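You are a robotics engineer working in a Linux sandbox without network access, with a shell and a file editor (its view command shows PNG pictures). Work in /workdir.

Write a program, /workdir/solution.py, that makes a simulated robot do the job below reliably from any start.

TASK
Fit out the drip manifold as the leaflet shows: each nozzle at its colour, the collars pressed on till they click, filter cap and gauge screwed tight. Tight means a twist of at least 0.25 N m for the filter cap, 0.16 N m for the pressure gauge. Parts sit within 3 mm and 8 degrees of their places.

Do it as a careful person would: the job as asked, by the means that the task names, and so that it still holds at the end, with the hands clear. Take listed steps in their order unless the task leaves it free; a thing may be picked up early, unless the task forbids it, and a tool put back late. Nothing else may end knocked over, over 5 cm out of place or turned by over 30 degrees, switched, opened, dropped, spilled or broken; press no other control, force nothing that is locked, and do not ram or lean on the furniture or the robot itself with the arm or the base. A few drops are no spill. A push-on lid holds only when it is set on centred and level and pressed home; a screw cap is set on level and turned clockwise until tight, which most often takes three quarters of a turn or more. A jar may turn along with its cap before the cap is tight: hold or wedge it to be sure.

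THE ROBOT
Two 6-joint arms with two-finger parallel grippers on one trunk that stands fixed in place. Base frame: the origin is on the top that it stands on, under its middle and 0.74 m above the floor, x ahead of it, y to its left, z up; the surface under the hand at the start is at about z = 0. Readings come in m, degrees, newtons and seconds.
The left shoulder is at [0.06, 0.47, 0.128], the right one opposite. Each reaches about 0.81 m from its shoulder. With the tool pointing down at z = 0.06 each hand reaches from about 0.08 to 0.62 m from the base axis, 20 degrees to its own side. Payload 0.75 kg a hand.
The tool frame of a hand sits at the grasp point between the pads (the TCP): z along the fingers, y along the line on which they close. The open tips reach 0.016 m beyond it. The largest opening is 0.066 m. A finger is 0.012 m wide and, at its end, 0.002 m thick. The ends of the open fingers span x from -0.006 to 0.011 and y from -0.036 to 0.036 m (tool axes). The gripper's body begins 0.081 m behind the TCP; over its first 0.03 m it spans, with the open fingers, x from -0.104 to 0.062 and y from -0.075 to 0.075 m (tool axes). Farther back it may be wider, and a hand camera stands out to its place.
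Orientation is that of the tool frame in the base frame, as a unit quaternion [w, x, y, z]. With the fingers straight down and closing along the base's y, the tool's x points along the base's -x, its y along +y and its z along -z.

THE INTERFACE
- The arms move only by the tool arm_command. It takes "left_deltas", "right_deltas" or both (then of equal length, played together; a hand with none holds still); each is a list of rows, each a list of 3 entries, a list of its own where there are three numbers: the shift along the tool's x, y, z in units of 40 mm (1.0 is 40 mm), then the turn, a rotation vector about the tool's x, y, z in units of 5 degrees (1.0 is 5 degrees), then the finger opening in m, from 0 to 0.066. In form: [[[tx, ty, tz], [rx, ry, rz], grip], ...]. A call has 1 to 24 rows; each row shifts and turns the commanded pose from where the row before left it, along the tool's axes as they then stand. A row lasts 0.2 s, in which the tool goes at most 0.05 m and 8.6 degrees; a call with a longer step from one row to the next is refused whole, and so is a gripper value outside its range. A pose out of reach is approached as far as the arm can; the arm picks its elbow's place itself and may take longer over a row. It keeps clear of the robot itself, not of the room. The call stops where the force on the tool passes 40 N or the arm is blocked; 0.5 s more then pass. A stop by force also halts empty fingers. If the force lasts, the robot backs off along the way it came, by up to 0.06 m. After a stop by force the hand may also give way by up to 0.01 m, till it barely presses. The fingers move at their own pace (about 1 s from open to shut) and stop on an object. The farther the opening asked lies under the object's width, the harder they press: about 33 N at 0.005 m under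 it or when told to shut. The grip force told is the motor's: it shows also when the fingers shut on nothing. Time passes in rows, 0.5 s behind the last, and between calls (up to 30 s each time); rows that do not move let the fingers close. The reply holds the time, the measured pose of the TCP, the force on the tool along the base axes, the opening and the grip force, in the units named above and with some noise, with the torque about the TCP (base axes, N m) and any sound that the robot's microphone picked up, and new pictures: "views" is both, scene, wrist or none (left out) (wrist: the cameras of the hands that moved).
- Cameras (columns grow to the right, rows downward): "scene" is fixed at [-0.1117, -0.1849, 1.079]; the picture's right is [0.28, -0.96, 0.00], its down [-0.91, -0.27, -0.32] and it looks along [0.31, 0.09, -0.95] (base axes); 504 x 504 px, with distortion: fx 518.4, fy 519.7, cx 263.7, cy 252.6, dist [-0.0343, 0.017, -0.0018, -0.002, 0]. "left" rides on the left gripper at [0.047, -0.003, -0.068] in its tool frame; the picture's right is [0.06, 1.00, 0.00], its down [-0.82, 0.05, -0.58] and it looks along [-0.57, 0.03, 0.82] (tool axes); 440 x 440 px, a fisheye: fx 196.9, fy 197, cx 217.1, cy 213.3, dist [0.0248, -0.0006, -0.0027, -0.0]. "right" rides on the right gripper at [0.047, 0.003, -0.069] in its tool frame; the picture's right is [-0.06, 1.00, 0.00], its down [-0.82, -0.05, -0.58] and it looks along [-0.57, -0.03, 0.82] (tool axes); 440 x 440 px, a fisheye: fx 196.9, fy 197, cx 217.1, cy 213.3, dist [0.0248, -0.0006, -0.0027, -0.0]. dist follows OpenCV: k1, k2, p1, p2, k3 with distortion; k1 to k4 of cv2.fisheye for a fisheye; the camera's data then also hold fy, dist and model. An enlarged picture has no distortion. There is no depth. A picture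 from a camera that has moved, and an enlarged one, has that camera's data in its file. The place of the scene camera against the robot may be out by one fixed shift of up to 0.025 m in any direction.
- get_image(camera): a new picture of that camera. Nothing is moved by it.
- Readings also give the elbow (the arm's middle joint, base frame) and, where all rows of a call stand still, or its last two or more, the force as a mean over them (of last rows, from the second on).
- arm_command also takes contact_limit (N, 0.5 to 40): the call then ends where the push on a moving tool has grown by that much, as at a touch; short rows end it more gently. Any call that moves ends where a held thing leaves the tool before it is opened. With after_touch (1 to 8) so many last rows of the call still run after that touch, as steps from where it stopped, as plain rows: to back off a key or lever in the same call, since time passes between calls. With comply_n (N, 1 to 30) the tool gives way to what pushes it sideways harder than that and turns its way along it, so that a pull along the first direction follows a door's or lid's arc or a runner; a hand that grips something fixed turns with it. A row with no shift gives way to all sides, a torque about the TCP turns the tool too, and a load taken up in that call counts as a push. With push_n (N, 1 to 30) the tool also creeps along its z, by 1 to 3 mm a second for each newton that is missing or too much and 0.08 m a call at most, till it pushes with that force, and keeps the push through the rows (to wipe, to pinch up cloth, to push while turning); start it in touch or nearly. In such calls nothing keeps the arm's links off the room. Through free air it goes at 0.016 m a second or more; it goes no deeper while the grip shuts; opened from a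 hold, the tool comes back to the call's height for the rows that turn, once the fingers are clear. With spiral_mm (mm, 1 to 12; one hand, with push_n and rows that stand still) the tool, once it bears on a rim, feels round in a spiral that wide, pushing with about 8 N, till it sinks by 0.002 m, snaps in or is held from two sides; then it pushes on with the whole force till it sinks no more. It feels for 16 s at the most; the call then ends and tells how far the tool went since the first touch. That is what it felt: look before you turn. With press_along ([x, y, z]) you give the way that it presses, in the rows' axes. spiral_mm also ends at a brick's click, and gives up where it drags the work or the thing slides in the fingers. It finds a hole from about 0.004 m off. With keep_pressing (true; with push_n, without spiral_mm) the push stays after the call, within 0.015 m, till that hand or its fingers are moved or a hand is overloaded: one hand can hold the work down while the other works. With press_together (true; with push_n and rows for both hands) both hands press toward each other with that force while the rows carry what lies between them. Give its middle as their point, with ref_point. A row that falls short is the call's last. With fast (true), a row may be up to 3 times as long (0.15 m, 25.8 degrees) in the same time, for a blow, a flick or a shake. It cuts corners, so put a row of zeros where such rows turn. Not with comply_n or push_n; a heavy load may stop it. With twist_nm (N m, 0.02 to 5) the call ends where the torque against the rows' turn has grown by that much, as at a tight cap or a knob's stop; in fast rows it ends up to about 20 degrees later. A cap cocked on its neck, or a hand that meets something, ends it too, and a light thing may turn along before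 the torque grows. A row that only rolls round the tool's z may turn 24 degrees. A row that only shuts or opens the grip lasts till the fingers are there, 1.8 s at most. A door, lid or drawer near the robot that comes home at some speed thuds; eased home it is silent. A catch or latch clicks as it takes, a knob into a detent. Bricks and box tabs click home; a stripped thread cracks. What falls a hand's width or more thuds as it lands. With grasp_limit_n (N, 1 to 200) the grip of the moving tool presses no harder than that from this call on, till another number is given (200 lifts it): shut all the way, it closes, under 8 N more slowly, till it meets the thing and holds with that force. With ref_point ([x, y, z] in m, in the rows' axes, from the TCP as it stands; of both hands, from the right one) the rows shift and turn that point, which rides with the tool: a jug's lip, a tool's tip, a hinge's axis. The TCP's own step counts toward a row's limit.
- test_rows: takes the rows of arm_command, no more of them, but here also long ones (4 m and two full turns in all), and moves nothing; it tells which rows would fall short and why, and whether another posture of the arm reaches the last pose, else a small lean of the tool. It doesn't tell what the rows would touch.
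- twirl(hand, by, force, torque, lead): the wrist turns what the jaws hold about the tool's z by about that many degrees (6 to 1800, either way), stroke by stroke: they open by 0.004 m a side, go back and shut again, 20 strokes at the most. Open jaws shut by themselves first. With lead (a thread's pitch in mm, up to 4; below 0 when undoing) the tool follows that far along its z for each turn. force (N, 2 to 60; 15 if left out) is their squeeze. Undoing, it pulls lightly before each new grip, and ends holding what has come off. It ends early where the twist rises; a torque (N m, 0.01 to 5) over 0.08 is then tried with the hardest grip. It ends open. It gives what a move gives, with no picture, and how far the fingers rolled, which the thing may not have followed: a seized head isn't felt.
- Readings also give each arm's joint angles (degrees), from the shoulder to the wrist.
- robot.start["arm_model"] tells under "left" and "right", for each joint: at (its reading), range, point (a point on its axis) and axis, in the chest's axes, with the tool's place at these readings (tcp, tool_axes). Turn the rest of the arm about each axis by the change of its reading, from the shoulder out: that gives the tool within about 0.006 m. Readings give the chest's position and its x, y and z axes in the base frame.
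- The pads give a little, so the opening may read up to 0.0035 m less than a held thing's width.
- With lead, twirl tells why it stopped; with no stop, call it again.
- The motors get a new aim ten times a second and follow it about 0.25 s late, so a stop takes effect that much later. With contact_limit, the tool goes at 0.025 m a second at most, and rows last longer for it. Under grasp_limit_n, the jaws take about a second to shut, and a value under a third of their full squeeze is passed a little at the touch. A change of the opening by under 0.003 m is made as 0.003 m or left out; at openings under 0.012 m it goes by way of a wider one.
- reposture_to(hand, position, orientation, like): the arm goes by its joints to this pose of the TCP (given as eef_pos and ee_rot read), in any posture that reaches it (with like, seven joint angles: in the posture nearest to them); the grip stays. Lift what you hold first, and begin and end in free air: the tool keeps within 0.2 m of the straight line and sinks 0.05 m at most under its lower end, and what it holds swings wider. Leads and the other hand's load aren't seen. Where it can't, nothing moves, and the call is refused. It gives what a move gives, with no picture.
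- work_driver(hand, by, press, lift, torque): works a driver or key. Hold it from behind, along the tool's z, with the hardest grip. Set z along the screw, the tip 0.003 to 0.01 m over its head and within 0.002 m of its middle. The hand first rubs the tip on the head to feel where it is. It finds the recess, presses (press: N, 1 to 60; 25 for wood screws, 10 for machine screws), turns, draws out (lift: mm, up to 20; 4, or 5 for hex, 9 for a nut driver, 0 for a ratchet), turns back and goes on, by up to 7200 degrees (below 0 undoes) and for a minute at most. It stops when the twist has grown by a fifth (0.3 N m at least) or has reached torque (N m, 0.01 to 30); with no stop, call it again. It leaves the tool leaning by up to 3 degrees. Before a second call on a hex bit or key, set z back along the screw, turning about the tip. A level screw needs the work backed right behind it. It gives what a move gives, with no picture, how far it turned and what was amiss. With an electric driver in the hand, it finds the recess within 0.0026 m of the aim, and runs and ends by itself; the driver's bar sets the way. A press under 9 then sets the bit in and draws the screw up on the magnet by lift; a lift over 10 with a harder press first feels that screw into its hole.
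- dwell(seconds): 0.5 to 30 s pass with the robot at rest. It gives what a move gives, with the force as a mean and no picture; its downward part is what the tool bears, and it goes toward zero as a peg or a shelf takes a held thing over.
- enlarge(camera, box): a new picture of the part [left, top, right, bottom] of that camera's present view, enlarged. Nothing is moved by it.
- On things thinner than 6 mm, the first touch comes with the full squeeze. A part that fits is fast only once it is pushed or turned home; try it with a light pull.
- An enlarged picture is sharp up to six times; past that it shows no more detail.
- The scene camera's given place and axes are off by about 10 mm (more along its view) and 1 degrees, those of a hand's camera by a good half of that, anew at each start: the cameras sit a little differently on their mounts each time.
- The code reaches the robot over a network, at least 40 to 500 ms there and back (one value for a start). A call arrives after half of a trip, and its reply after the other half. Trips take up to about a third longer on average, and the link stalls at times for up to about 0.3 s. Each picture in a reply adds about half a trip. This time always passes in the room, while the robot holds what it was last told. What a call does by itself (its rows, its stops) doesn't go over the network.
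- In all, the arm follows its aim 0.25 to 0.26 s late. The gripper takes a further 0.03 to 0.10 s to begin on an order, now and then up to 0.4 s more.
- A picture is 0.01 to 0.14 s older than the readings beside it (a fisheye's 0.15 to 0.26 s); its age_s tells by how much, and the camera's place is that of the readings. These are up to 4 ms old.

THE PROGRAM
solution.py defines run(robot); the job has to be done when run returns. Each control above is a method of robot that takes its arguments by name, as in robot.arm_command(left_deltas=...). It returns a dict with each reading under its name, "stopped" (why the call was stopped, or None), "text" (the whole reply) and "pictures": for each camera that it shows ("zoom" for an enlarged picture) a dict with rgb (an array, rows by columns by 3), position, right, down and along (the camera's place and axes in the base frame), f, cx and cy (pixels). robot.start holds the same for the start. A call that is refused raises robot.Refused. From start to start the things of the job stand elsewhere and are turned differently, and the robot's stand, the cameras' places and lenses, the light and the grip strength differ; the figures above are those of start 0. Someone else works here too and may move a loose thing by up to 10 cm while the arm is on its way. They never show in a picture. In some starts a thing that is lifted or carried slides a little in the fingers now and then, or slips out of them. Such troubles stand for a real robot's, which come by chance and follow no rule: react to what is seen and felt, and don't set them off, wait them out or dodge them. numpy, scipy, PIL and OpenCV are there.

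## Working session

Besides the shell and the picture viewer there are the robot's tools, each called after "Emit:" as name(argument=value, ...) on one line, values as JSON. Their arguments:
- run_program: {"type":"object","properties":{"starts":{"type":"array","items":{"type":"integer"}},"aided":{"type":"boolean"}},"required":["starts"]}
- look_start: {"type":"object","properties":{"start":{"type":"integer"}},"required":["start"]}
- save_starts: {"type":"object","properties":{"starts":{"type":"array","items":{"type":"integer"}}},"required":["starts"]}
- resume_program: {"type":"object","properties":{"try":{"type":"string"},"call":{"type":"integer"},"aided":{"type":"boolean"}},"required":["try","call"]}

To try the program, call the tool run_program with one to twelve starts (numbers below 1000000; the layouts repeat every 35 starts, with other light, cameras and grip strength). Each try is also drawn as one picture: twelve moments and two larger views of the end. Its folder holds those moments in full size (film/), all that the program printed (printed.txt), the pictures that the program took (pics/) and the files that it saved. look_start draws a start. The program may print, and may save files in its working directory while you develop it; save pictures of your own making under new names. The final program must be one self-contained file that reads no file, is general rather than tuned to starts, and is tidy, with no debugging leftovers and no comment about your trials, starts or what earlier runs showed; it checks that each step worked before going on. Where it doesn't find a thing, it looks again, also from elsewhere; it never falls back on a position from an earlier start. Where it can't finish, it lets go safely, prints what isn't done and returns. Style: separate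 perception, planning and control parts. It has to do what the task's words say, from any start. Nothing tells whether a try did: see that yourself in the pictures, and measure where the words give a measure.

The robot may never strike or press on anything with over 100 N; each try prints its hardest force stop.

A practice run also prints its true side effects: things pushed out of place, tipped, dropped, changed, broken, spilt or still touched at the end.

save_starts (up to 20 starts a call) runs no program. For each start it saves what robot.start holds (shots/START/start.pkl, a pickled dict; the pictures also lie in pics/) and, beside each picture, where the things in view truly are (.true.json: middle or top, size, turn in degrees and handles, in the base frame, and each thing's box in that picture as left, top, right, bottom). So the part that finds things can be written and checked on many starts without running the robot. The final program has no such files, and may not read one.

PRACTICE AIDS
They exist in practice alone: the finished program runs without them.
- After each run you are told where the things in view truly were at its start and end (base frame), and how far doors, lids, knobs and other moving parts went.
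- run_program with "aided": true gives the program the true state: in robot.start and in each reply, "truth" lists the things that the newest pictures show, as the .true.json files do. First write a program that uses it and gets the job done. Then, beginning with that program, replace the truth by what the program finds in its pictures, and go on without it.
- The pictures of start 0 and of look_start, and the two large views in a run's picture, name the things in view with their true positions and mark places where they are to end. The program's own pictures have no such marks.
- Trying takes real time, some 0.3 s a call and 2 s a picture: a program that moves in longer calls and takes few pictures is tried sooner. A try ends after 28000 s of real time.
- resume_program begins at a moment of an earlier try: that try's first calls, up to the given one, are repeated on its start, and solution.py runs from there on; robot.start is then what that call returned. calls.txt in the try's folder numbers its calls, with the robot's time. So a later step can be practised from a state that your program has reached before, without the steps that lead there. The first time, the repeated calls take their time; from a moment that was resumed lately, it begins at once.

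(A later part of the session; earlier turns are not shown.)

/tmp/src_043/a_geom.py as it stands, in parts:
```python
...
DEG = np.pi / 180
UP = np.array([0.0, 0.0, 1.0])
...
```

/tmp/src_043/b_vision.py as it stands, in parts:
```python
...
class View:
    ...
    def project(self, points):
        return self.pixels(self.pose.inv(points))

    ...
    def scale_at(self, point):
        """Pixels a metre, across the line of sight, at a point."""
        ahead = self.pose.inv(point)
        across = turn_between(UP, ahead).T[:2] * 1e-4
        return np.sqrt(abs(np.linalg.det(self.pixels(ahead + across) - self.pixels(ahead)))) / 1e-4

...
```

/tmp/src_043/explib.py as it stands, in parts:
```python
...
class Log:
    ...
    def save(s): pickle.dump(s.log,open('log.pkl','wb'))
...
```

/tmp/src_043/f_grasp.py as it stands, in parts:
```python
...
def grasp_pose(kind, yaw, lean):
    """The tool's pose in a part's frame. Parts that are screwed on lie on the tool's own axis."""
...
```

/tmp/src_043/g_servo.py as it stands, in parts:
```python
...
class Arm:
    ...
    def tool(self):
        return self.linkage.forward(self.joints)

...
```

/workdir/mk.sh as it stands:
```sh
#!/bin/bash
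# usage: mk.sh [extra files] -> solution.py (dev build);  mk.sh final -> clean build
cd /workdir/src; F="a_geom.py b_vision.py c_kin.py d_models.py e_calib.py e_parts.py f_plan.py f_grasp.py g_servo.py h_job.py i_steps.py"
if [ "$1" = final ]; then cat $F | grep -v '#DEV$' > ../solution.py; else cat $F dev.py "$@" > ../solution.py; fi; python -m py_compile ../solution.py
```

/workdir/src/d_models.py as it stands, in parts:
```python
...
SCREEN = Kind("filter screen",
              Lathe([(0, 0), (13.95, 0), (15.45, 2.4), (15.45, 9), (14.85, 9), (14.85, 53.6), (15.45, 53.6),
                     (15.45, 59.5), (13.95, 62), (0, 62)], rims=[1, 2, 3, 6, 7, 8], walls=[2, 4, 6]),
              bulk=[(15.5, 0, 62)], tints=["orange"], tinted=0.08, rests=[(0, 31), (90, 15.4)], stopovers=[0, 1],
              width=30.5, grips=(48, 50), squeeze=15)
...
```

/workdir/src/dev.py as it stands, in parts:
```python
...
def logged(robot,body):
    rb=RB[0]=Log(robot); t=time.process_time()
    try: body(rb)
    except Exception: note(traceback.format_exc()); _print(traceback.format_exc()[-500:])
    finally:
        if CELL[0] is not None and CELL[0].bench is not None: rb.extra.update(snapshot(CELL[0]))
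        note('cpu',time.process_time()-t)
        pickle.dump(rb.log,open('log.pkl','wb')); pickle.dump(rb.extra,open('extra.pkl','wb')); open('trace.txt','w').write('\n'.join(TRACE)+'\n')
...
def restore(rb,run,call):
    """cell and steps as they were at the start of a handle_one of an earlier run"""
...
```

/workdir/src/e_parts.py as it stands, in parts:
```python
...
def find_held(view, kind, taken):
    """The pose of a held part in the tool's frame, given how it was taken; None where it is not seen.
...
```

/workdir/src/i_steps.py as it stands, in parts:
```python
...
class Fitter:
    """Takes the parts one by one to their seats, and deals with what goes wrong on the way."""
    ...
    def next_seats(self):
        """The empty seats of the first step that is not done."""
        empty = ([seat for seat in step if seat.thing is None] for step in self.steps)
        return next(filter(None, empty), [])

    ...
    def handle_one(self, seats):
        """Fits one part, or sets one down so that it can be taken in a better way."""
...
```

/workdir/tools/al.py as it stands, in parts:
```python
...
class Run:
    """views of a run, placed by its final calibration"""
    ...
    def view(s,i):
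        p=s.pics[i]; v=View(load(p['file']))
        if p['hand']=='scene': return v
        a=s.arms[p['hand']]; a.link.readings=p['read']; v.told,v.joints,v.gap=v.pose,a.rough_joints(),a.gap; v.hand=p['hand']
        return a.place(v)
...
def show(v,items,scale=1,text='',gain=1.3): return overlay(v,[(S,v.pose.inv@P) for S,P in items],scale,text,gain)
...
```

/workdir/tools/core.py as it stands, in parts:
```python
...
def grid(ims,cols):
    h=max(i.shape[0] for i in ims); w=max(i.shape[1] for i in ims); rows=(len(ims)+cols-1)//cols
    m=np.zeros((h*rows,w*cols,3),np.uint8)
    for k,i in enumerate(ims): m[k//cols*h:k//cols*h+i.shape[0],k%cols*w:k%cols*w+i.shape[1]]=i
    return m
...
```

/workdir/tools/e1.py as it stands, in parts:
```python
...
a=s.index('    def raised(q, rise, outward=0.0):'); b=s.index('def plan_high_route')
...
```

Emit:
resume_program(try="043_start28", call=732, aided=true)

```text
start 28: the program ran to its end; ended at 1858 s after 51 calls; force stops 0; side effects: none; picture: runs/044_start28/film.png
truly, at the start (base frame, m): green nozzle middle [0.206, -0.366, 0.029], turned -92.0 degrees; red nozzle middle [0.208, -0.324, 0.029], turned -92.0 degrees; red nozzle middle [0.258, -0.326, 0.029], turned -92.0 degrees; yellow nozzle middle [0.392, -0.389, 0.026], turned 40.0 degrees; green nozzle middle [0.317, -0.314, 0.026], turned 147.0 degrees; yellow nozzle middle [0.483, -0.306, 0.026], turned 107.0 degrees; filter screen middle [0.239, -0.039, 0.031], turned -55.0 degrees; sealing ring middle [0.451, 0.354, 0.019], turned -100.0 degrees; lock collar middle [0.442, 0.001, 0.008], turned -85.0 degrees; lock collar middle [0.422, -0.076, 0.008], turned -86.0 degrees; lock collar middle [0.448, -0.184, 0.008],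 turned 157.0 degrees; lock collar middle [0.402, -0.253, 0.008], turned -123.0 degrees; lock collar middle [0.562, -0.308, 0.008], turned -122.0 degrees; lock collar middle [0.527, -0.397, 0.008], turned -121.0 degrees; filter cap middle [0.201, 0.278, 0.024], turned 66.0 degrees; pressure gauge middle [0.415, 0.149, 0.017], turned -118.0 degrees
truly, at the end (base frame, m): green nozzle middle [0.31, -0.159, 0.087], turned -68.0 degrees; red nozzle middle [0.31, -0.021, 0.087], turned 34.0 degrees; red nozzle middle [0.31, -0.067, 0.087], turned -62.0 degrees; yellow nozzle middle [0.31, -0.205, 0.087], turned 76.0 degrees; green nozzle middle [0.31, 0.025, 0.087], turned -57.0 degrees; yellow nozzle middle [0.31, -0.113, 0.087], turned 137.0 degrees; filter screen middle [0.31, 0.165, 0.085], turned -35.0 degrees; sealing ring middle [0.311, 0.166, 0.078], turned -124.0 degrees; lock collar middle [0.31, 0.025, 0.073], turned -72.0 degrees; lock collar middle [0.31, -0.205, 0.073], turned -72.0 degrees; lock collar middle [0.31, -0.021, 0.073], turned 169.0 degrees; lock collar middle [0.31, -0.067, 0.073], turned -91.0 degrees; lock collar middle [0.31, -0.113, 0.073], turned -121.0 degrees; lock collar middle [0.31, -0.159, 0.073], turned -79.0 degrees; filter cap middle [0.31, 0.165, 0.104], turned 68.0 degrees; pressure gauge middle [0.31, 0.088, 0.083], turned -138.0 degrees
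```

```bash
cd /workdir && cut -c1-200 runs/044_start28/trace.txt; cat > src/x_t.py <<'EOF'
def body(rb):
    c,steps=restore(rb,'043_start29',54); F=Fitter(c,steps)
    F.handle_one(F.next_seats())
def run(robot): logged(robot,body)
EOF
./mk.sh x_t.py
```

```text
[4] fits lock collar 0.93/180 0.92/180 0.62/0
[4] recognise lock collar 0.93 [168.46  -5.47   7.47] 179.67
[4] == None right [168.46  -5.47   7.47] 179.67 lean 144.00
[6] fits lock collar 0.87/180 0.87/180 0.87/180
[6] recognise lock collar 0.87 [167.92  -5.35   7.9 ] 179.71
[9] pick miss [-0.87  0.44 -0.25] [ 64.  23. 110.  53.  36.  86.]
[11] gap 28.50 23.0
[15] held 0.81 124 [-0.06 -0.6   0.79  1.6  -0.23  1.16]
[21] sink 5.6(0.7,1) 2.3(0.3,2) 0.4(0.5,1)
[23] == lock collar at outlet 6 right [ 131.   -107.49   15.51] 89.49 lean 60.00
[26] fits lock collar 0.89/90 0.89/90 0.35/92
[26] recognise lock collar 0.89 [ 132.28 -111.07   14.86] 89.88
[29] pick miss [ 0.99 -0.23  0.43] [69. 29. 94. 17. 82. 30.]
[31] gap 28.80 23.9
[35] held 0.93 38 [ 0.12 -0.74  1.02 -0.09  0.11  0.15]
[35] bench 0.58 108 [-0.05 -0.05 -0.03]
[46] sink 33.1(0.5,-0) 28.8(0.4,-0) 25.2(0.8,0) 17.6(0.5,1) 11.3(1.2,-0) 7.7(0.9,4) 1.7(1.2,0) -0.1(1.2,4)
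[47] !! snap None
[47] press 16 [-4.1 -2.7 17. ] [ 310.77 -200.43   64.95]
[51] on seat 0.95 111 [ 0.39 -0.23  0.22 -0.03  0.52  0.  ]
[51] >> Fitted: lock collar at outlet 6
[51] cpu 23.69
```

Emit:
resume_program(try="043_start29", call=54, aided=true)

```text
start 29: the program ran to its end; ended at 282 s after 71 calls; force stops 0; side effects: none; picture: runs/045_start29/film.png
truly, at the start (base frame, m): green nozzle middle [0.234, -0.44, 0.029], turned -70.0 degrees; red nozzle middle [0.223, -0.252, 0.026], turned 89.0 degrees; red nozzle middle [0.356, -0.317, 0.026], turned -34.0 degrees; yellow nozzle middle [0.248, -0.48, 0.029], turned -70.0 degrees; green nozzle middle [0.281, -0.423, 0.029], turned -70.0 degrees; yellow nozzle middle [0.391, -0.433, 0.026], turned -23.0 degrees; filter screen middle [0.455, -0.026, 0.031], turned 23.0 degrees; sealing ring middle [0.37, 0.346, 0.019], turned -101.0 degrees; lock collar middle [0.448, -0.146, 0.008], turned -178.0 degrees; lock collar middle [0.44, -0.235, 0.008], turned 54.0 degrees; lock collar middle [0.537, -0.287, 0.008], turned 166.0 degrees; lock collar middle [0.419, -0.337, 0.008], turned 14.0 degrees; lock collar middle [0.473, -0.445, 0.008], turned -28.0 degrees; lock collar middle [0.337, -0.546, 0.008], turned -63.0 degrees; filter cap middle [0.249, 0.362, 0.024], turned 57.0 degrees; pressure gauge middle [0.472, 0.225, 0.017], turned -119.0 degrees
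truly, at the end (base frame, m): green nozzle middle [0.234, -0.44, 0.029], turned -70.0 degrees; red nozzle middle [0.223, -0.252, 0.026], turned 89.0 degrees; red nozzle middle [0.356, -0.317, 0.026], turned -34.0 degrees; yellow nozzle middle [0.248, -0.48, 0.029], turned -70.0 degrees; green nozzle middle [0.281, -0.423, 0.029], turned -70.0 degrees; yellow nozzle middle [0.391, -0.433, 0.026], turned -23.0 degrees; filter screen middle [0.31, 0.115, 0.085], turned 25.0 degrees; sealing ring middle [0.37, 0.346, 0.019], turned -101.0 degrees; lock collar middle [0.448, -0.146, 0.008], turned -178.0 degrees; lock collar middle [0.44, -0.235, 0.008], turned 54.0 degrees; lock collar middle [0.537, -0.287, 0.008], turned 166.0 degrees; lock collar middle [0.419, -0.337, 0.008], turned 14.0 degrees; lock collar middle [0.473, -0.445, 0.008], turned -28.0 degrees; lock collar middle [0.337, -0.546, 0.008], turned -63.0 degrees; filter cap middle [0.249, 0.362, 0.024], turned 57.0 degrees; pressure gauge middle [0.472, 0.225, 0.017], turned -119.0 degrees
```

```bash
cd /workdir && grep -v "fits\|recognise\|block" runs/045_start29/trace.txt | cut -c1-200
```

```text
[40] known nozzle [ 222. -248.] t0 m0.78 x0 | nozzle [ 355. -310.] t0 m0.85 x0 | nozzle [ 393. -425.] t0 m0.91 x0 | collar [ 438. -228.] t0 m0.81 x0 | collar [ 446. -139.] t0 m0.75 x0 | collar [ 475. 
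[40] == filter screen left [452.09 -17.01  30.36] 0.55 lean 24.00
[47] pick miss [ 1.02 -0.06  1.08] [ 48.  43.  59.  11.  55. 154.]
[49] gap 29.60 15.0
[52] held* 0.54 68 [ 0.53 -0.04  1.31 -0.   -0.01 -0.  ]
[52] bench 0.78 154 [-1.18  0.66 -0.08]
[68] sink 42.4(0.1,0) 37.8(0.9,-0) 34.2(0.6,-0) 31.0(1.1,0) 24.5(1.2,-0) 18.1(1.9,-0) 11.4(1.3,-1) 4.9(1.0,-0) 0.7(1.4,0)
[71] on seat 0.65 96 [-0.43  0.17 -0.51  0.33  1.48  0.  ]
[71] >> Fitted: filter screen
[71] cpu 47.76
```

```bash
cd /workdir/tools && cat > s11.py <<'EOF'
exec(open('al.py').read()); import re
note=lambda *a:None
ims=[]
for run,call in (('045_start29',52),('043_start29',179),('043_start24',None),('043_start26',None)):
    R=Run(run)
    if call is None: call=int(next(re.match(r'\[(\d+)\] held',l)[1] for l in open(R.dir+'/trace.txt') if re.match(r'\[(\d+)\] held',l)))
    i=next(i for i,p in enumerate(R.pics) if p['call']==call); v=R.view(i)
    taken=grasp_pose(SCREEN,0,24*DEG if call==52 else 0).inv; P=v.tool@find_held(v,SCREEN,taken)
    im=show(v,[(SCREEN.shape,P)],3,str(call),1.0); u=(v.project(P(UP*.055))*3).astype(int); h=int(.024*v.scale_at(P(UP*.06))*3)
    ims.append(cv2.resize(im[max(0,u[1]-h):u[1]+h,max(0,u[0]-h):u[0]+h],(600,600)))
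save('../v/a.png',grid(ims,2))
EOF
python s11.py
```

```text
(no output)
```

View /workdir/v/a.png

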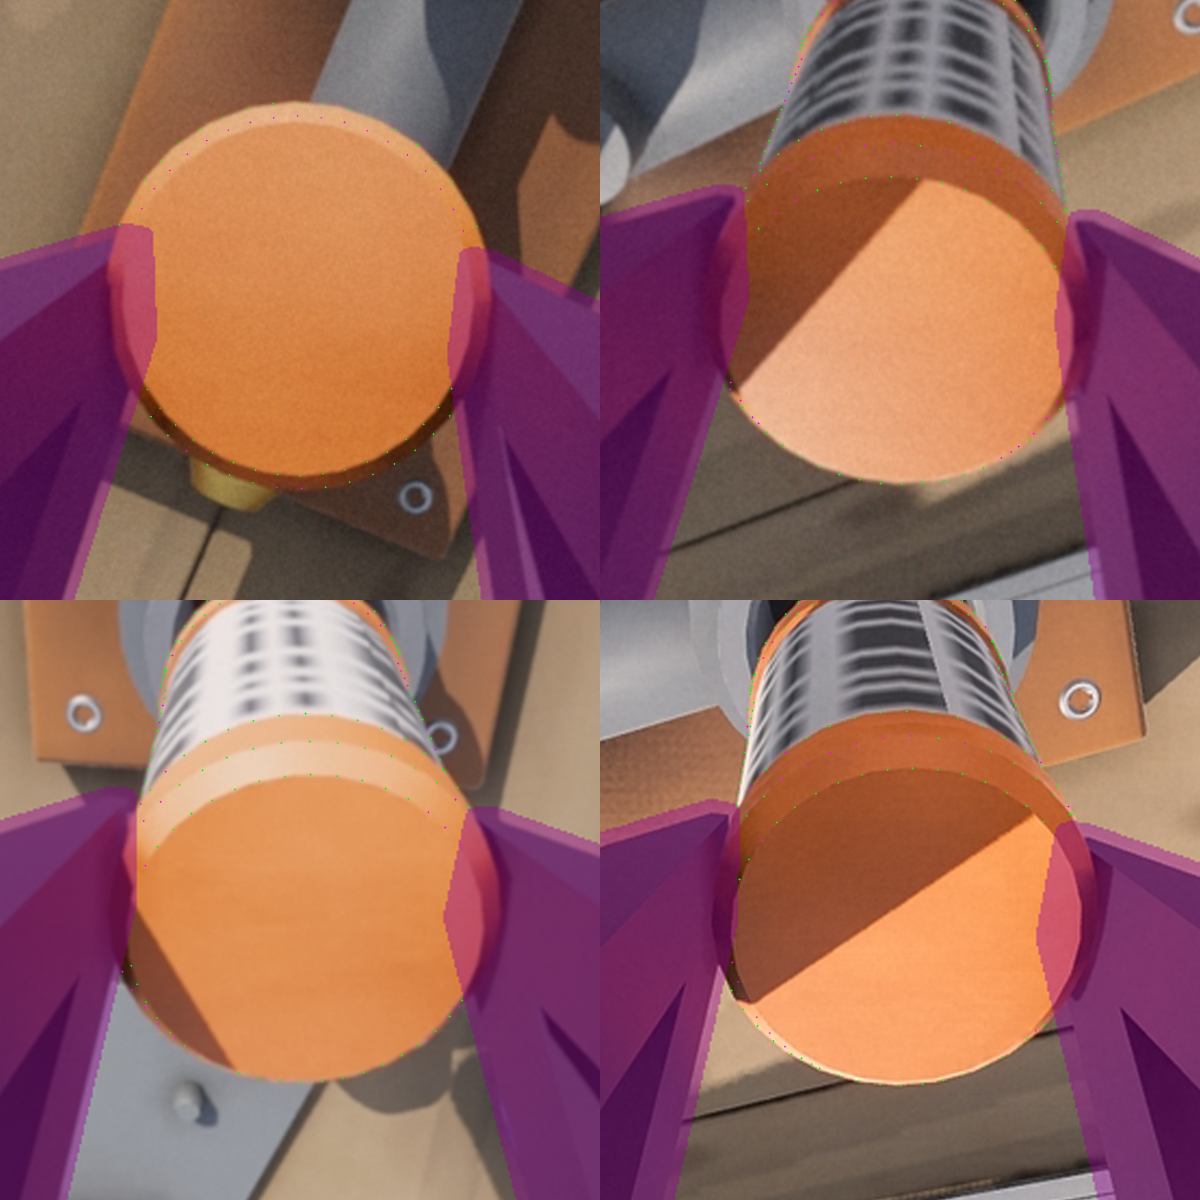

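```bash
cd /workdir && ./mk.sh && rm -rf /tmp/src_046 && cp -r src /tmp/src_046
```

```text
(no output)
```

Emit:
run_program(starts=[106,112,118,119,124,116], aided=true)

```text
start 106: the program ran to its end; ended at 1496 s after 683 calls; force stops 0; side effects: none; picture: runs/046_start106/film.png
truly, at the start (base frame, m): green nozzle middle [0.219, -0.348, 0.029], turned -114.0 degrees; red nozzle middle [0.173, -0.279, 0.008], turned 84.0 degrees; red nozzle middle [0.282, -0.329, 0.029], turned -114.0 degrees; yellow nozzle middle [0.425, -0.475, 0.026], turned -100.0 degrees; green nozzle middle [0.265, -0.368, 0.029], turned -114.0 degrees; yellow nozzle middle [0.317, -0.433, 0.008], turned 66.0 degrees; filter screen middle [0.185, 0.241, 0.031], turned -67.0 degrees; sealing ring middle [0.445, 0.341, 0.019], turned -102.0 degrees; lock collar middle [0.41, 0.0, 0.008], turned -53.0 degrees; lock collar middle [0.429, -0.119, 0.008], turned 41.0 degrees; lock collar middle [0.435, -0.197, 0.008], turned -10.0 degrees; lock collar middle [0.585, -0.28, 0.008], turned 158.0 degrees; lock collar middle [0.464, -0.282, 0.008], turned -121.0 degrees; lock collar middle [0.516, -0.38, 0.008], turned -94.0 degrees; filter cap middle [0.291, 0.383, 0.024], turned -53.0 degrees; pressure gauge middle [0.435, 0.206, 0.018], turned -175.0 degrees
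truly, at the end (base frame, m): green nozzle middle [0.31, 0.025, 0.087], turned 124.0 degrees; red nozzle middle [0.31, -0.067, 0.087], turned -157.0 degrees; red nozzle middle [0.31, -0.021, 0.087], turned -82.0 degrees; yellow nozzle middle [0.31, -0.113, 0.087], turned -36.0 degrees; green nozzle middle [0.31, -0.159, 0.087], turned -100.0 degrees; yellow nozzle middle [0.31, -0.205, 0.087], turned -119.0 degrees; filter screen middle [0.31, 0.165, 0.085], turned -55.0 degrees; sealing ring middle [0.311, 0.165, 0.078], turned -131.0 degrees; lock collar middle [0.31, 0.025, 0.073], turned -62.0 degrees; lock collar middle [0.31, -0.021, 0.073], turned 64.0 degrees; lock collar middle [0.31, -0.067, 0.073], turned 41.0 degrees; lock collar middle [0.31, -0.113, 0.073], turned -179.0 degrees; lock collar middle [0.31, -0.159, 0.073], turned -89.0 degrees; lock collar middle [0.31, -0.205, 0.073], turned -63.0 degrees; filter cap middle [0.31, 0.165, 0.104], turned -83.0 degrees; pressure gauge middle [0.31, 0.088, 0.083], turned 82.0 degrees
[683] The manifold is fitted out.

start 112: the program ran to its end; ended at 4281 s after 1959 calls; force stops 0; side effects: none; picture: runs/046_start112/film.png
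truly, at the start (base frame, m): green nozzle middle [0.215, -0.344, 0.026], turned -46.0 degrees; red nozzle middle [0.27, -0.268, 0.015], turned 39.0 degrees; red nozzle middle [0.341, -0.28, 0.026], turned 94.0 degrees; yellow nozzle middle [0.399, -0.364, 0.026], turned -30.0 degrees; green nozzle middle [0.345, -0.355, 0.029], turned -90.0 degrees; yellow nozzle middle [0.438, -0.417, 0.026], turned 17.0 degrees; filter screen middle [0.329, 0.376, 0.031], turned -64.0 degrees; sealing ring middle [0.435, 0.238, 0.019], turned -95.0 degrees; lock collar middle [0.413, -0.058, 0.008], turned -132.0 degrees; lock collar middle [0.452, -0.17, 0.008], turned 75.0 degrees; lock collar middle [0.446, -0.227, 0.008], turned 102.0 degrees; lock collar middle [0.405, -0.283, 0.008], turned -97.0 degrees; lock collar middle [0.473, -0.284, 0.008], turned -114.0 degrees; lock collar middle [0.56, -0.343, 0.008], turned -39.0 degrees; filter cap middle [0.253, 0.389, 0.024], turned 91.0 degrees; pressure gauge middle [0.427, 0.157, 0.025], turned -95.0 degrees
truly, at the end (base frame, m): green nozzle middle [0.215, -0.344, 0.026], turned -46.0 degrees; red nozzle middle [0.27, -0.268, 0.015], turned 39.0 degrees; red nozzle middle [0.341, -0.28, 0.026], turned 94.0 degrees; yellow nozzle middle [0.399, -0.364, 0.026], turned -30.0 degrees; green nozzle middle [0.345, -0.355, 0.029], turned -90.0 degrees; yellow nozzle middle [0.438, -0.417, 0.026], turned 17.0 degrees; sealing ring middle [0.31, 0.164, 0.078], turned -118.0 degrees; lock collar middle [0.413, -0.058, 0.008], turned -132.0 degrees; lock collar middle [0.452, -0.17, 0.008], turned 75.0 degrees; lock collar middle [0.446, -0.227, 0.008], turned 102.0 degrees; lock collar middle [0.405, -0.283, 0.008], turned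 -97.0 degrees; lock collar middle [0.473, -0.284, 0.008], turned -114.0 degrees; filter cap middle [0.31, 0.165, 0.104], turned 11.0 degrees; pressure gauge middle [0.382, 0.14, 0.025], turned -81.0 degrees; nozzle block middle [0.32, -0.355, 0.008], turned -90.0 degrees; parts board middle [0.434, 0.202, 0.009], turned -93.0 degrees
[284] Trying again: stopped in row 6 (left hand): the held thing left the tool; the commanded pose is now the measured one
[285] Letting go: the pressure gauge has left the fingers
[481] Trying again: a pressure gauge is no longer where it was
[670] Trying again: no way was found to take a pressure gauge to its seat
[814] Trying again: no way was found to take a pressure gauge to its seat
[958] Trying again: no part was found for the pressure gauge
[1109] Trying again: a pressure gauge is no longer where it was
[1283] Trying again: no part was found for the pressure gauge
[1425] Trying again: no part was found for the pressure gauge
[1575] Trying again: no part was found for the pressure gauge
[1643] Trying again: a pressure gauge is no longer where it was
[1815] Trying again: no part was found for the pressure gauge
[1957] Trying again: no part was found for the pressure gauge
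[1959] Not done: pressure gauge, green nozzle at outlet 1, red nozzle at outlet 2, red nozzle at outlet 3, yellow nozzle at outlet 4, gre

start 118: the program ran to its end; ended at 1277 s after 595 calls; force stops 0; side effects: none; picture: runs/046_start118/film.png
truly, at the start (base frame, m): green nozzle middle [0.288, -0.354, 0.029], turned -92.0 degrees; red nozzle middle [0.298, -0.267, 0.015], turned 31.0 degrees; red nozzle middle [0.34, -0.313, 0.029], turned -92.0 degrees; yellow nozzle middle [0.191, -0.397, 0.026], turned 152.0 degrees; green nozzle middle [0.426, -0.348, 0.026], turned -178.0 degrees; yellow nozzle middle [0.382, -0.417, 0.026], turned 143.0 degrees; filter screen middle [0.384, 0.027, 0.031], turned -141.0 degrees; sealing ring middle [0.329, 0.395, 0.019], turned -111.0 degrees; lock collar middle [0.418, -0.037, 0.008], turned 108.0 degrees; lock collar middle [0.427, -0.144, 0.008], turned -111.0 degrees; lock collar middle [0.406, -0.286, 0.008], turned 128.0 degrees; lock collar middle [0.464, -0.298, 0.008], turned 133.0 degrees; lock collar middle [0.546, -0.364, 0.008], turned 118.0 degrees; lock collar middle [0.439, -0.409, 0.008], turned -17.0 degrees; filter cap middle [0.167, 0.101, 0.024], turned -46.0 degrees; pressure gauge middle [0.422, 0.188, 0.017], turned 140.0 degrees
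truly, at the end (base frame, m): green nozzle middle [0.31, -0.159, 0.087], turned -74.0 degrees; red nozzle middle [0.31, -0.067, 0.087], turned -44.0 degrees; red nozzle middle [0.31, -0.021, 0.087], turned -60.0 degrees; yellow nozzle middle [0.31, -0.113, 0.087], turned 173.0 degrees; green nozzle middle [0.31, 0.025, 0.087], turned -129.0 degrees; yellow nozzle middle [0.31, -0.205, 0.087], turned -169.0 degrees; filter screen middle [0.31, 0.164, 0.085], turned -140.0 degrees; sealing ring middle [0.309, 0.164, 0.078], turned -145.0 degrees; lock collar middle [0.31, 0.025, 0.073], turned 129.0 degrees; lock collar middle [0.31, -0.021, 0.073], turned -94.0 degrees; lock collar middle [0.31, -0.067, 0.073], turned 159.0 degrees; lock collar middle [0.31, -0.113, 0.073], turned 165.0 degrees; lock collar middle [0.31, -0.159, 0.073], turned 165.0 degrees; lock collar middle [0.31, -0.205, 0.073], turned 20.0 degrees; filter cap middle [0.31, 0.165, 0.104], turned 78.0 degrees; pressure gauge middle [0.31, 0.088, 0.083], turned 136.0 degrees
[595] The manifold is fitted out.

start 119: the program ran to its end; ended at 1188 s after 557 calls; force stops 0; side effects: none; picture: runs/046_start119/film.png
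truly, at the start (base frame, m): green nozzle middle [0.295, -0.355, 0.029], turned -90.0 degrees; red nozzle middle [0.155, -0.307, 0.026], turned 51.0 degrees; red nozzle middle [0.324, -0.281, 0.015], turned 155.0 degrees; yellow nozzle middle [0.227, -0.392, 0.026], turned -135.0 degrees; green nozzle middle [0.422, -0.354, 0.008], turned -108.0 degrees; yellow nozzle middle [0.365, -0.467, 0.026], turned -141.0 degrees; filter screen middle [0.562, 0.326, 0.031], turned -30.0 degrees; sealing ring middle [0.365, 0.377, 0.019], turned -71.0 degrees; lock collar middle [0.435, -0.004, 0.008], turned -122.0 degrees; lock collar middle [0.456, -0.125, 0.008], turned -65.0 degrees; lock collar middle [0.393, -0.196, 0.008], turned -132.0 degrees; lock collar middle [0.46, -0.177, 0.008], turned 4.0 degrees; lock collar middle [0.481, -0.319, 0.008], turned -92.0 degrees; lock collar middle [0.552, -0.348, 0.008], turned 86.0 degrees; filter cap middle [0.267, 0.361, 0.024], turned 152.0 degrees; pressure gauge middle [0.423, 0.178, 0.017], turned 81.0 degrees
truly, at the end (base frame, m): green nozzle middle [0.309, 0.025, 0.087], turned -79.0 degrees; red nozzle middle [0.31, -0.021, 0.087], turned -55.0 degrees; red nozzle middle [0.31, -0.067, 0.087], turned -90.0 degrees; yellow nozzle middle [0.31, -0.113, 0.087], turned -104.0 degrees; green nozzle middle [0.31, -0.159, 0.087], turned 117.0 degrees; yellow nozzle middle [0.31, -0.205, 0.087], turned -92.0 degrees; filter screen middle [0.31, 0.165, 0.085], turned -60.0 degrees; sealing ring middle [0.31, 0.165, 0.078], turned -101.0 degrees; lock collar middle [0.31, 0.025, 0.073], turned -110.0 degrees; lock collar middle [0.31, -0.021, 0.073], turned -43.0 degrees; lock collar middle [0.31, -0.113, 0.073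], turned -111.0 degrees; lock collar middle [0.31, -0.067, 0.073], turned 26.0 degrees; lock collar middle [0.31, -0.159, 0.073], turned -55.0 degrees; lock collar middle [0.31, -0.205, 0.073], turned 126.0 degrees; filter cap middle [0.31, 0.165, 0.104], turned 126.0 degrees; pressure gauge middle [0.31, 0.088, 0.083], turned 82.0 degrees
[557] The manifold is fitted out.

start 124: the program ran to its end; ended at 1385 s after 611 calls; force stops 0; side effects: none; picture: runs/046_start124/film.png
truly, at the start (base frame, m): green nozzle middle [0.146, -0.232, 0.026], turned 100.0 degrees; red nozzle middle [0.295, -0.313, 0.029], turned -90.0 degrees; red nozzle middle [0.354, -0.281, 0.015], turned 167.0 degrees; yellow nozzle middle [0.13, -0.36, 0.026], turned 93.0 degrees; green nozzle middle [0.345, -0.355, 0.029], turned -90.0 degrees; yellow nozzle middle [0.236, -0.323, 0.026], turned 88.0 degrees; filter screen middle [0.385, 0.168, 0.031], turned -160.0 degrees; sealing ring middle [0.433, 0.375, 0.019], turned -70.0 degrees; lock collar middle [0.408, -0.006, 0.008], turned 89.0 degrees; lock collar middle [0.426, -0.152, 0.008], turned -75.0 degrees; lock collar middle [0.424, -0.206, 0.008], turned -106.0 degrees; lock collar middle [0.449, -0.288, 0.008], turned 163.0 degrees; lock collar middle [0.475, -0.348, 0.008], turned -156.0 degrees; lock collar middle [0.536, -0.38, 0.008], turned -32.0 degrees; filter cap middle [0.295, 0.437, 0.024], turned -93.0 degrees; pressure gauge middle [0.484, 0.292, 0.025], turned 14.0 degrees
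truly, at the end (base frame, m): green nozzle middle [0.31, 0.025, 0.087], turned -114.0 degrees; red nozzle middle [0.31, -0.067, 0.087], turned -75.0 degrees; red nozzle middle [0.31, -0.021, 0.087], turned -113.0 degrees; yellow nozzle middle [0.31, -0.205, 0.087], turned 56.0 degrees; green nozzle middle [0.31, -0.159, 0.087], turned -59.0 degrees; yellow nozzle middle [0.31, -0.113, 0.087], turned 111.0 degrees; filter screen middle [0.31, 0.165, 0.085], turned -170.0 degrees; sealing ring middle [0.31, 0.166, 0.078], turned -112.0 degrees; lock collar middle [0.31, 0.025, 0.073], turned 98.0 degrees; lock collar middle [0.31, -0.021, 0.073], turned -56.0 degrees; lock collar middle [0.31, -0.067, 0.073], turned -86.0 degrees; lock collar middle [0.31, -0.113, 0.073], turned -166.0 degrees; lock collar middle [0.31, -0.159, 0.073], turned -125.0 degrees; lock collar middle [0.31, -0.205, 0.073], turned 6.0 degrees; filter cap middle [0.31, 0.165, 0.104], turned -133.0 degrees; pressure gauge middle [0.31, 0.088, 0.083], turned -12.0 degrees
[286] Trying again: a nozzle lies otherwise than it seemed to
[611] The manifold is fitted out.

start 116: the program ran to its end; ended at 1292 s after 597 calls; force stops 0; side effects: none; picture: runs/046_start116/film.png
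truly, at the start (base frame, m): green nozzle middle [0.307, -0.398, 0.029], turned -97.0 degrees; red nozzle middle [0.136, -0.265, 0.026], turned 60.0 degrees; red nozzle middle [0.362, -0.362, 0.029], turned -97.0 degrees; yellow nozzle middle [0.246, -0.476, 0.026], turned -55.0 degrees; green nozzle middle [0.357, -0.403, 0.029], turned -97.0 degrees; yellow nozzle middle [0.398, -0.549, 0.026], turned -18.0 degrees; filter screen middle [0.11, 0.024, 0.031], turned -108.0 degrees; sealing ring middle [0.36, 0.322, 0.019], turned -75.0 degrees; lock collar middle [0.395, -0.067, 0.008], turned 23.0 degrees; lock collar middle [0.401, -0.213, 0.008], turned -165.0 degrees; lock collar middle [0.439, -0.293, 0.008], turned 12.0 degrees; lock collar middle [0.574, -0.36, 0.008], turned 82.0 degrees; lock collar middle [0.446, -0.382, 0.008], turned -86.0 degrees; lock collar middle [0.435, -0.479, 0.008], turned 92.0 degrees; filter cap middle [0.139, 0.331, 0.024], turned -4.0 degrees; pressure gauge middle [0.462, 0.198, 0.017], turned 43.0 degrees
truly, at the end (base frame, m): green nozzle middle [0.31, -0.025, 0.087], turned -56.0 degrees; red nozzle middle [0.31, -0.071, 0.087], turned 48.0 degrees; red nozzle middle [0.31, -0.117, 0.087], turned -57.0 degrees; yellow nozzle middle [0.31, -0.163, 0.087], turned -2.0 degrees; green nozzle middle [0.31, -0.209, 0.087], turned -64.0 degrees; yellow nozzle middle [0.31, -0.255, 0.087], turned 34.0 degrees; filter screen middle [0.31, 0.115, 0.085], turned -84.0 degrees; sealing ring middle [0.309, 0.115, 0.078], turned -114.0 degrees; lock collar middle [0.31, -0.025, 0.073], turned 34.0 degrees; lock collar middle [0.31, -0.071, 0.073], turned -144.0 degrees; lock collar middle [0.31, -0.117, 0.073], turned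 36.0 degrees; lock collar middle [0.31, -0.163, 0.073], turned -155.0 degrees; lock collar middle [0.31, -0.209, 0.073], turned -55.0 degrees; lock collar middle [0.31, -0.255, 0.073], turned 128.0 degrees; filter cap middle [0.31, 0.115, 0.104], turned 34.0 degrees; pressure gauge middle [0.31, 0.038, 0.083], turned 12.0 degrees
[149] Trying again: the fingers do not get round the filter cap
[597] The manifold is fitted out.
```

```bash
cd /workdir; ls; ls runs | tail -20; wc -l src/*
```

```text
__pycache__
mk.sh
pics
runs
shots
solution.py
src
start0
tools
v
041_start26
041_start27
041_start28
041_start29
042_start24
042_start26
042_start28
042_start29
043_start24
043_start26
043_start28
043_start29
044_start28
045_start29
046_start106
046_start112
046_start116
046_start118
046_start119
046_start124
    96 src/a_geom.py
   329 src/b_vision.py
    80 src/c_kin.py
    32 src/cam.py
   209 src/d_models.py
    61 src/dev.py
   138 src/e_calib.py
   206 src/e_parts.py
    34 src/explib.py
   160 src/f_grasp.py
   203 src/f_plan.py
   318 src/g_servo.py
   248 src/h_job.py
   433 src/i_steps.py
    57 src/x_do.py
    13 src/x_ring.py
    22 src/x_run.py
    33 src/x_s.py
    17 src/x_stir.py
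     4 src/x_t.py
    17 src/x_tq.py
  2710 total
```

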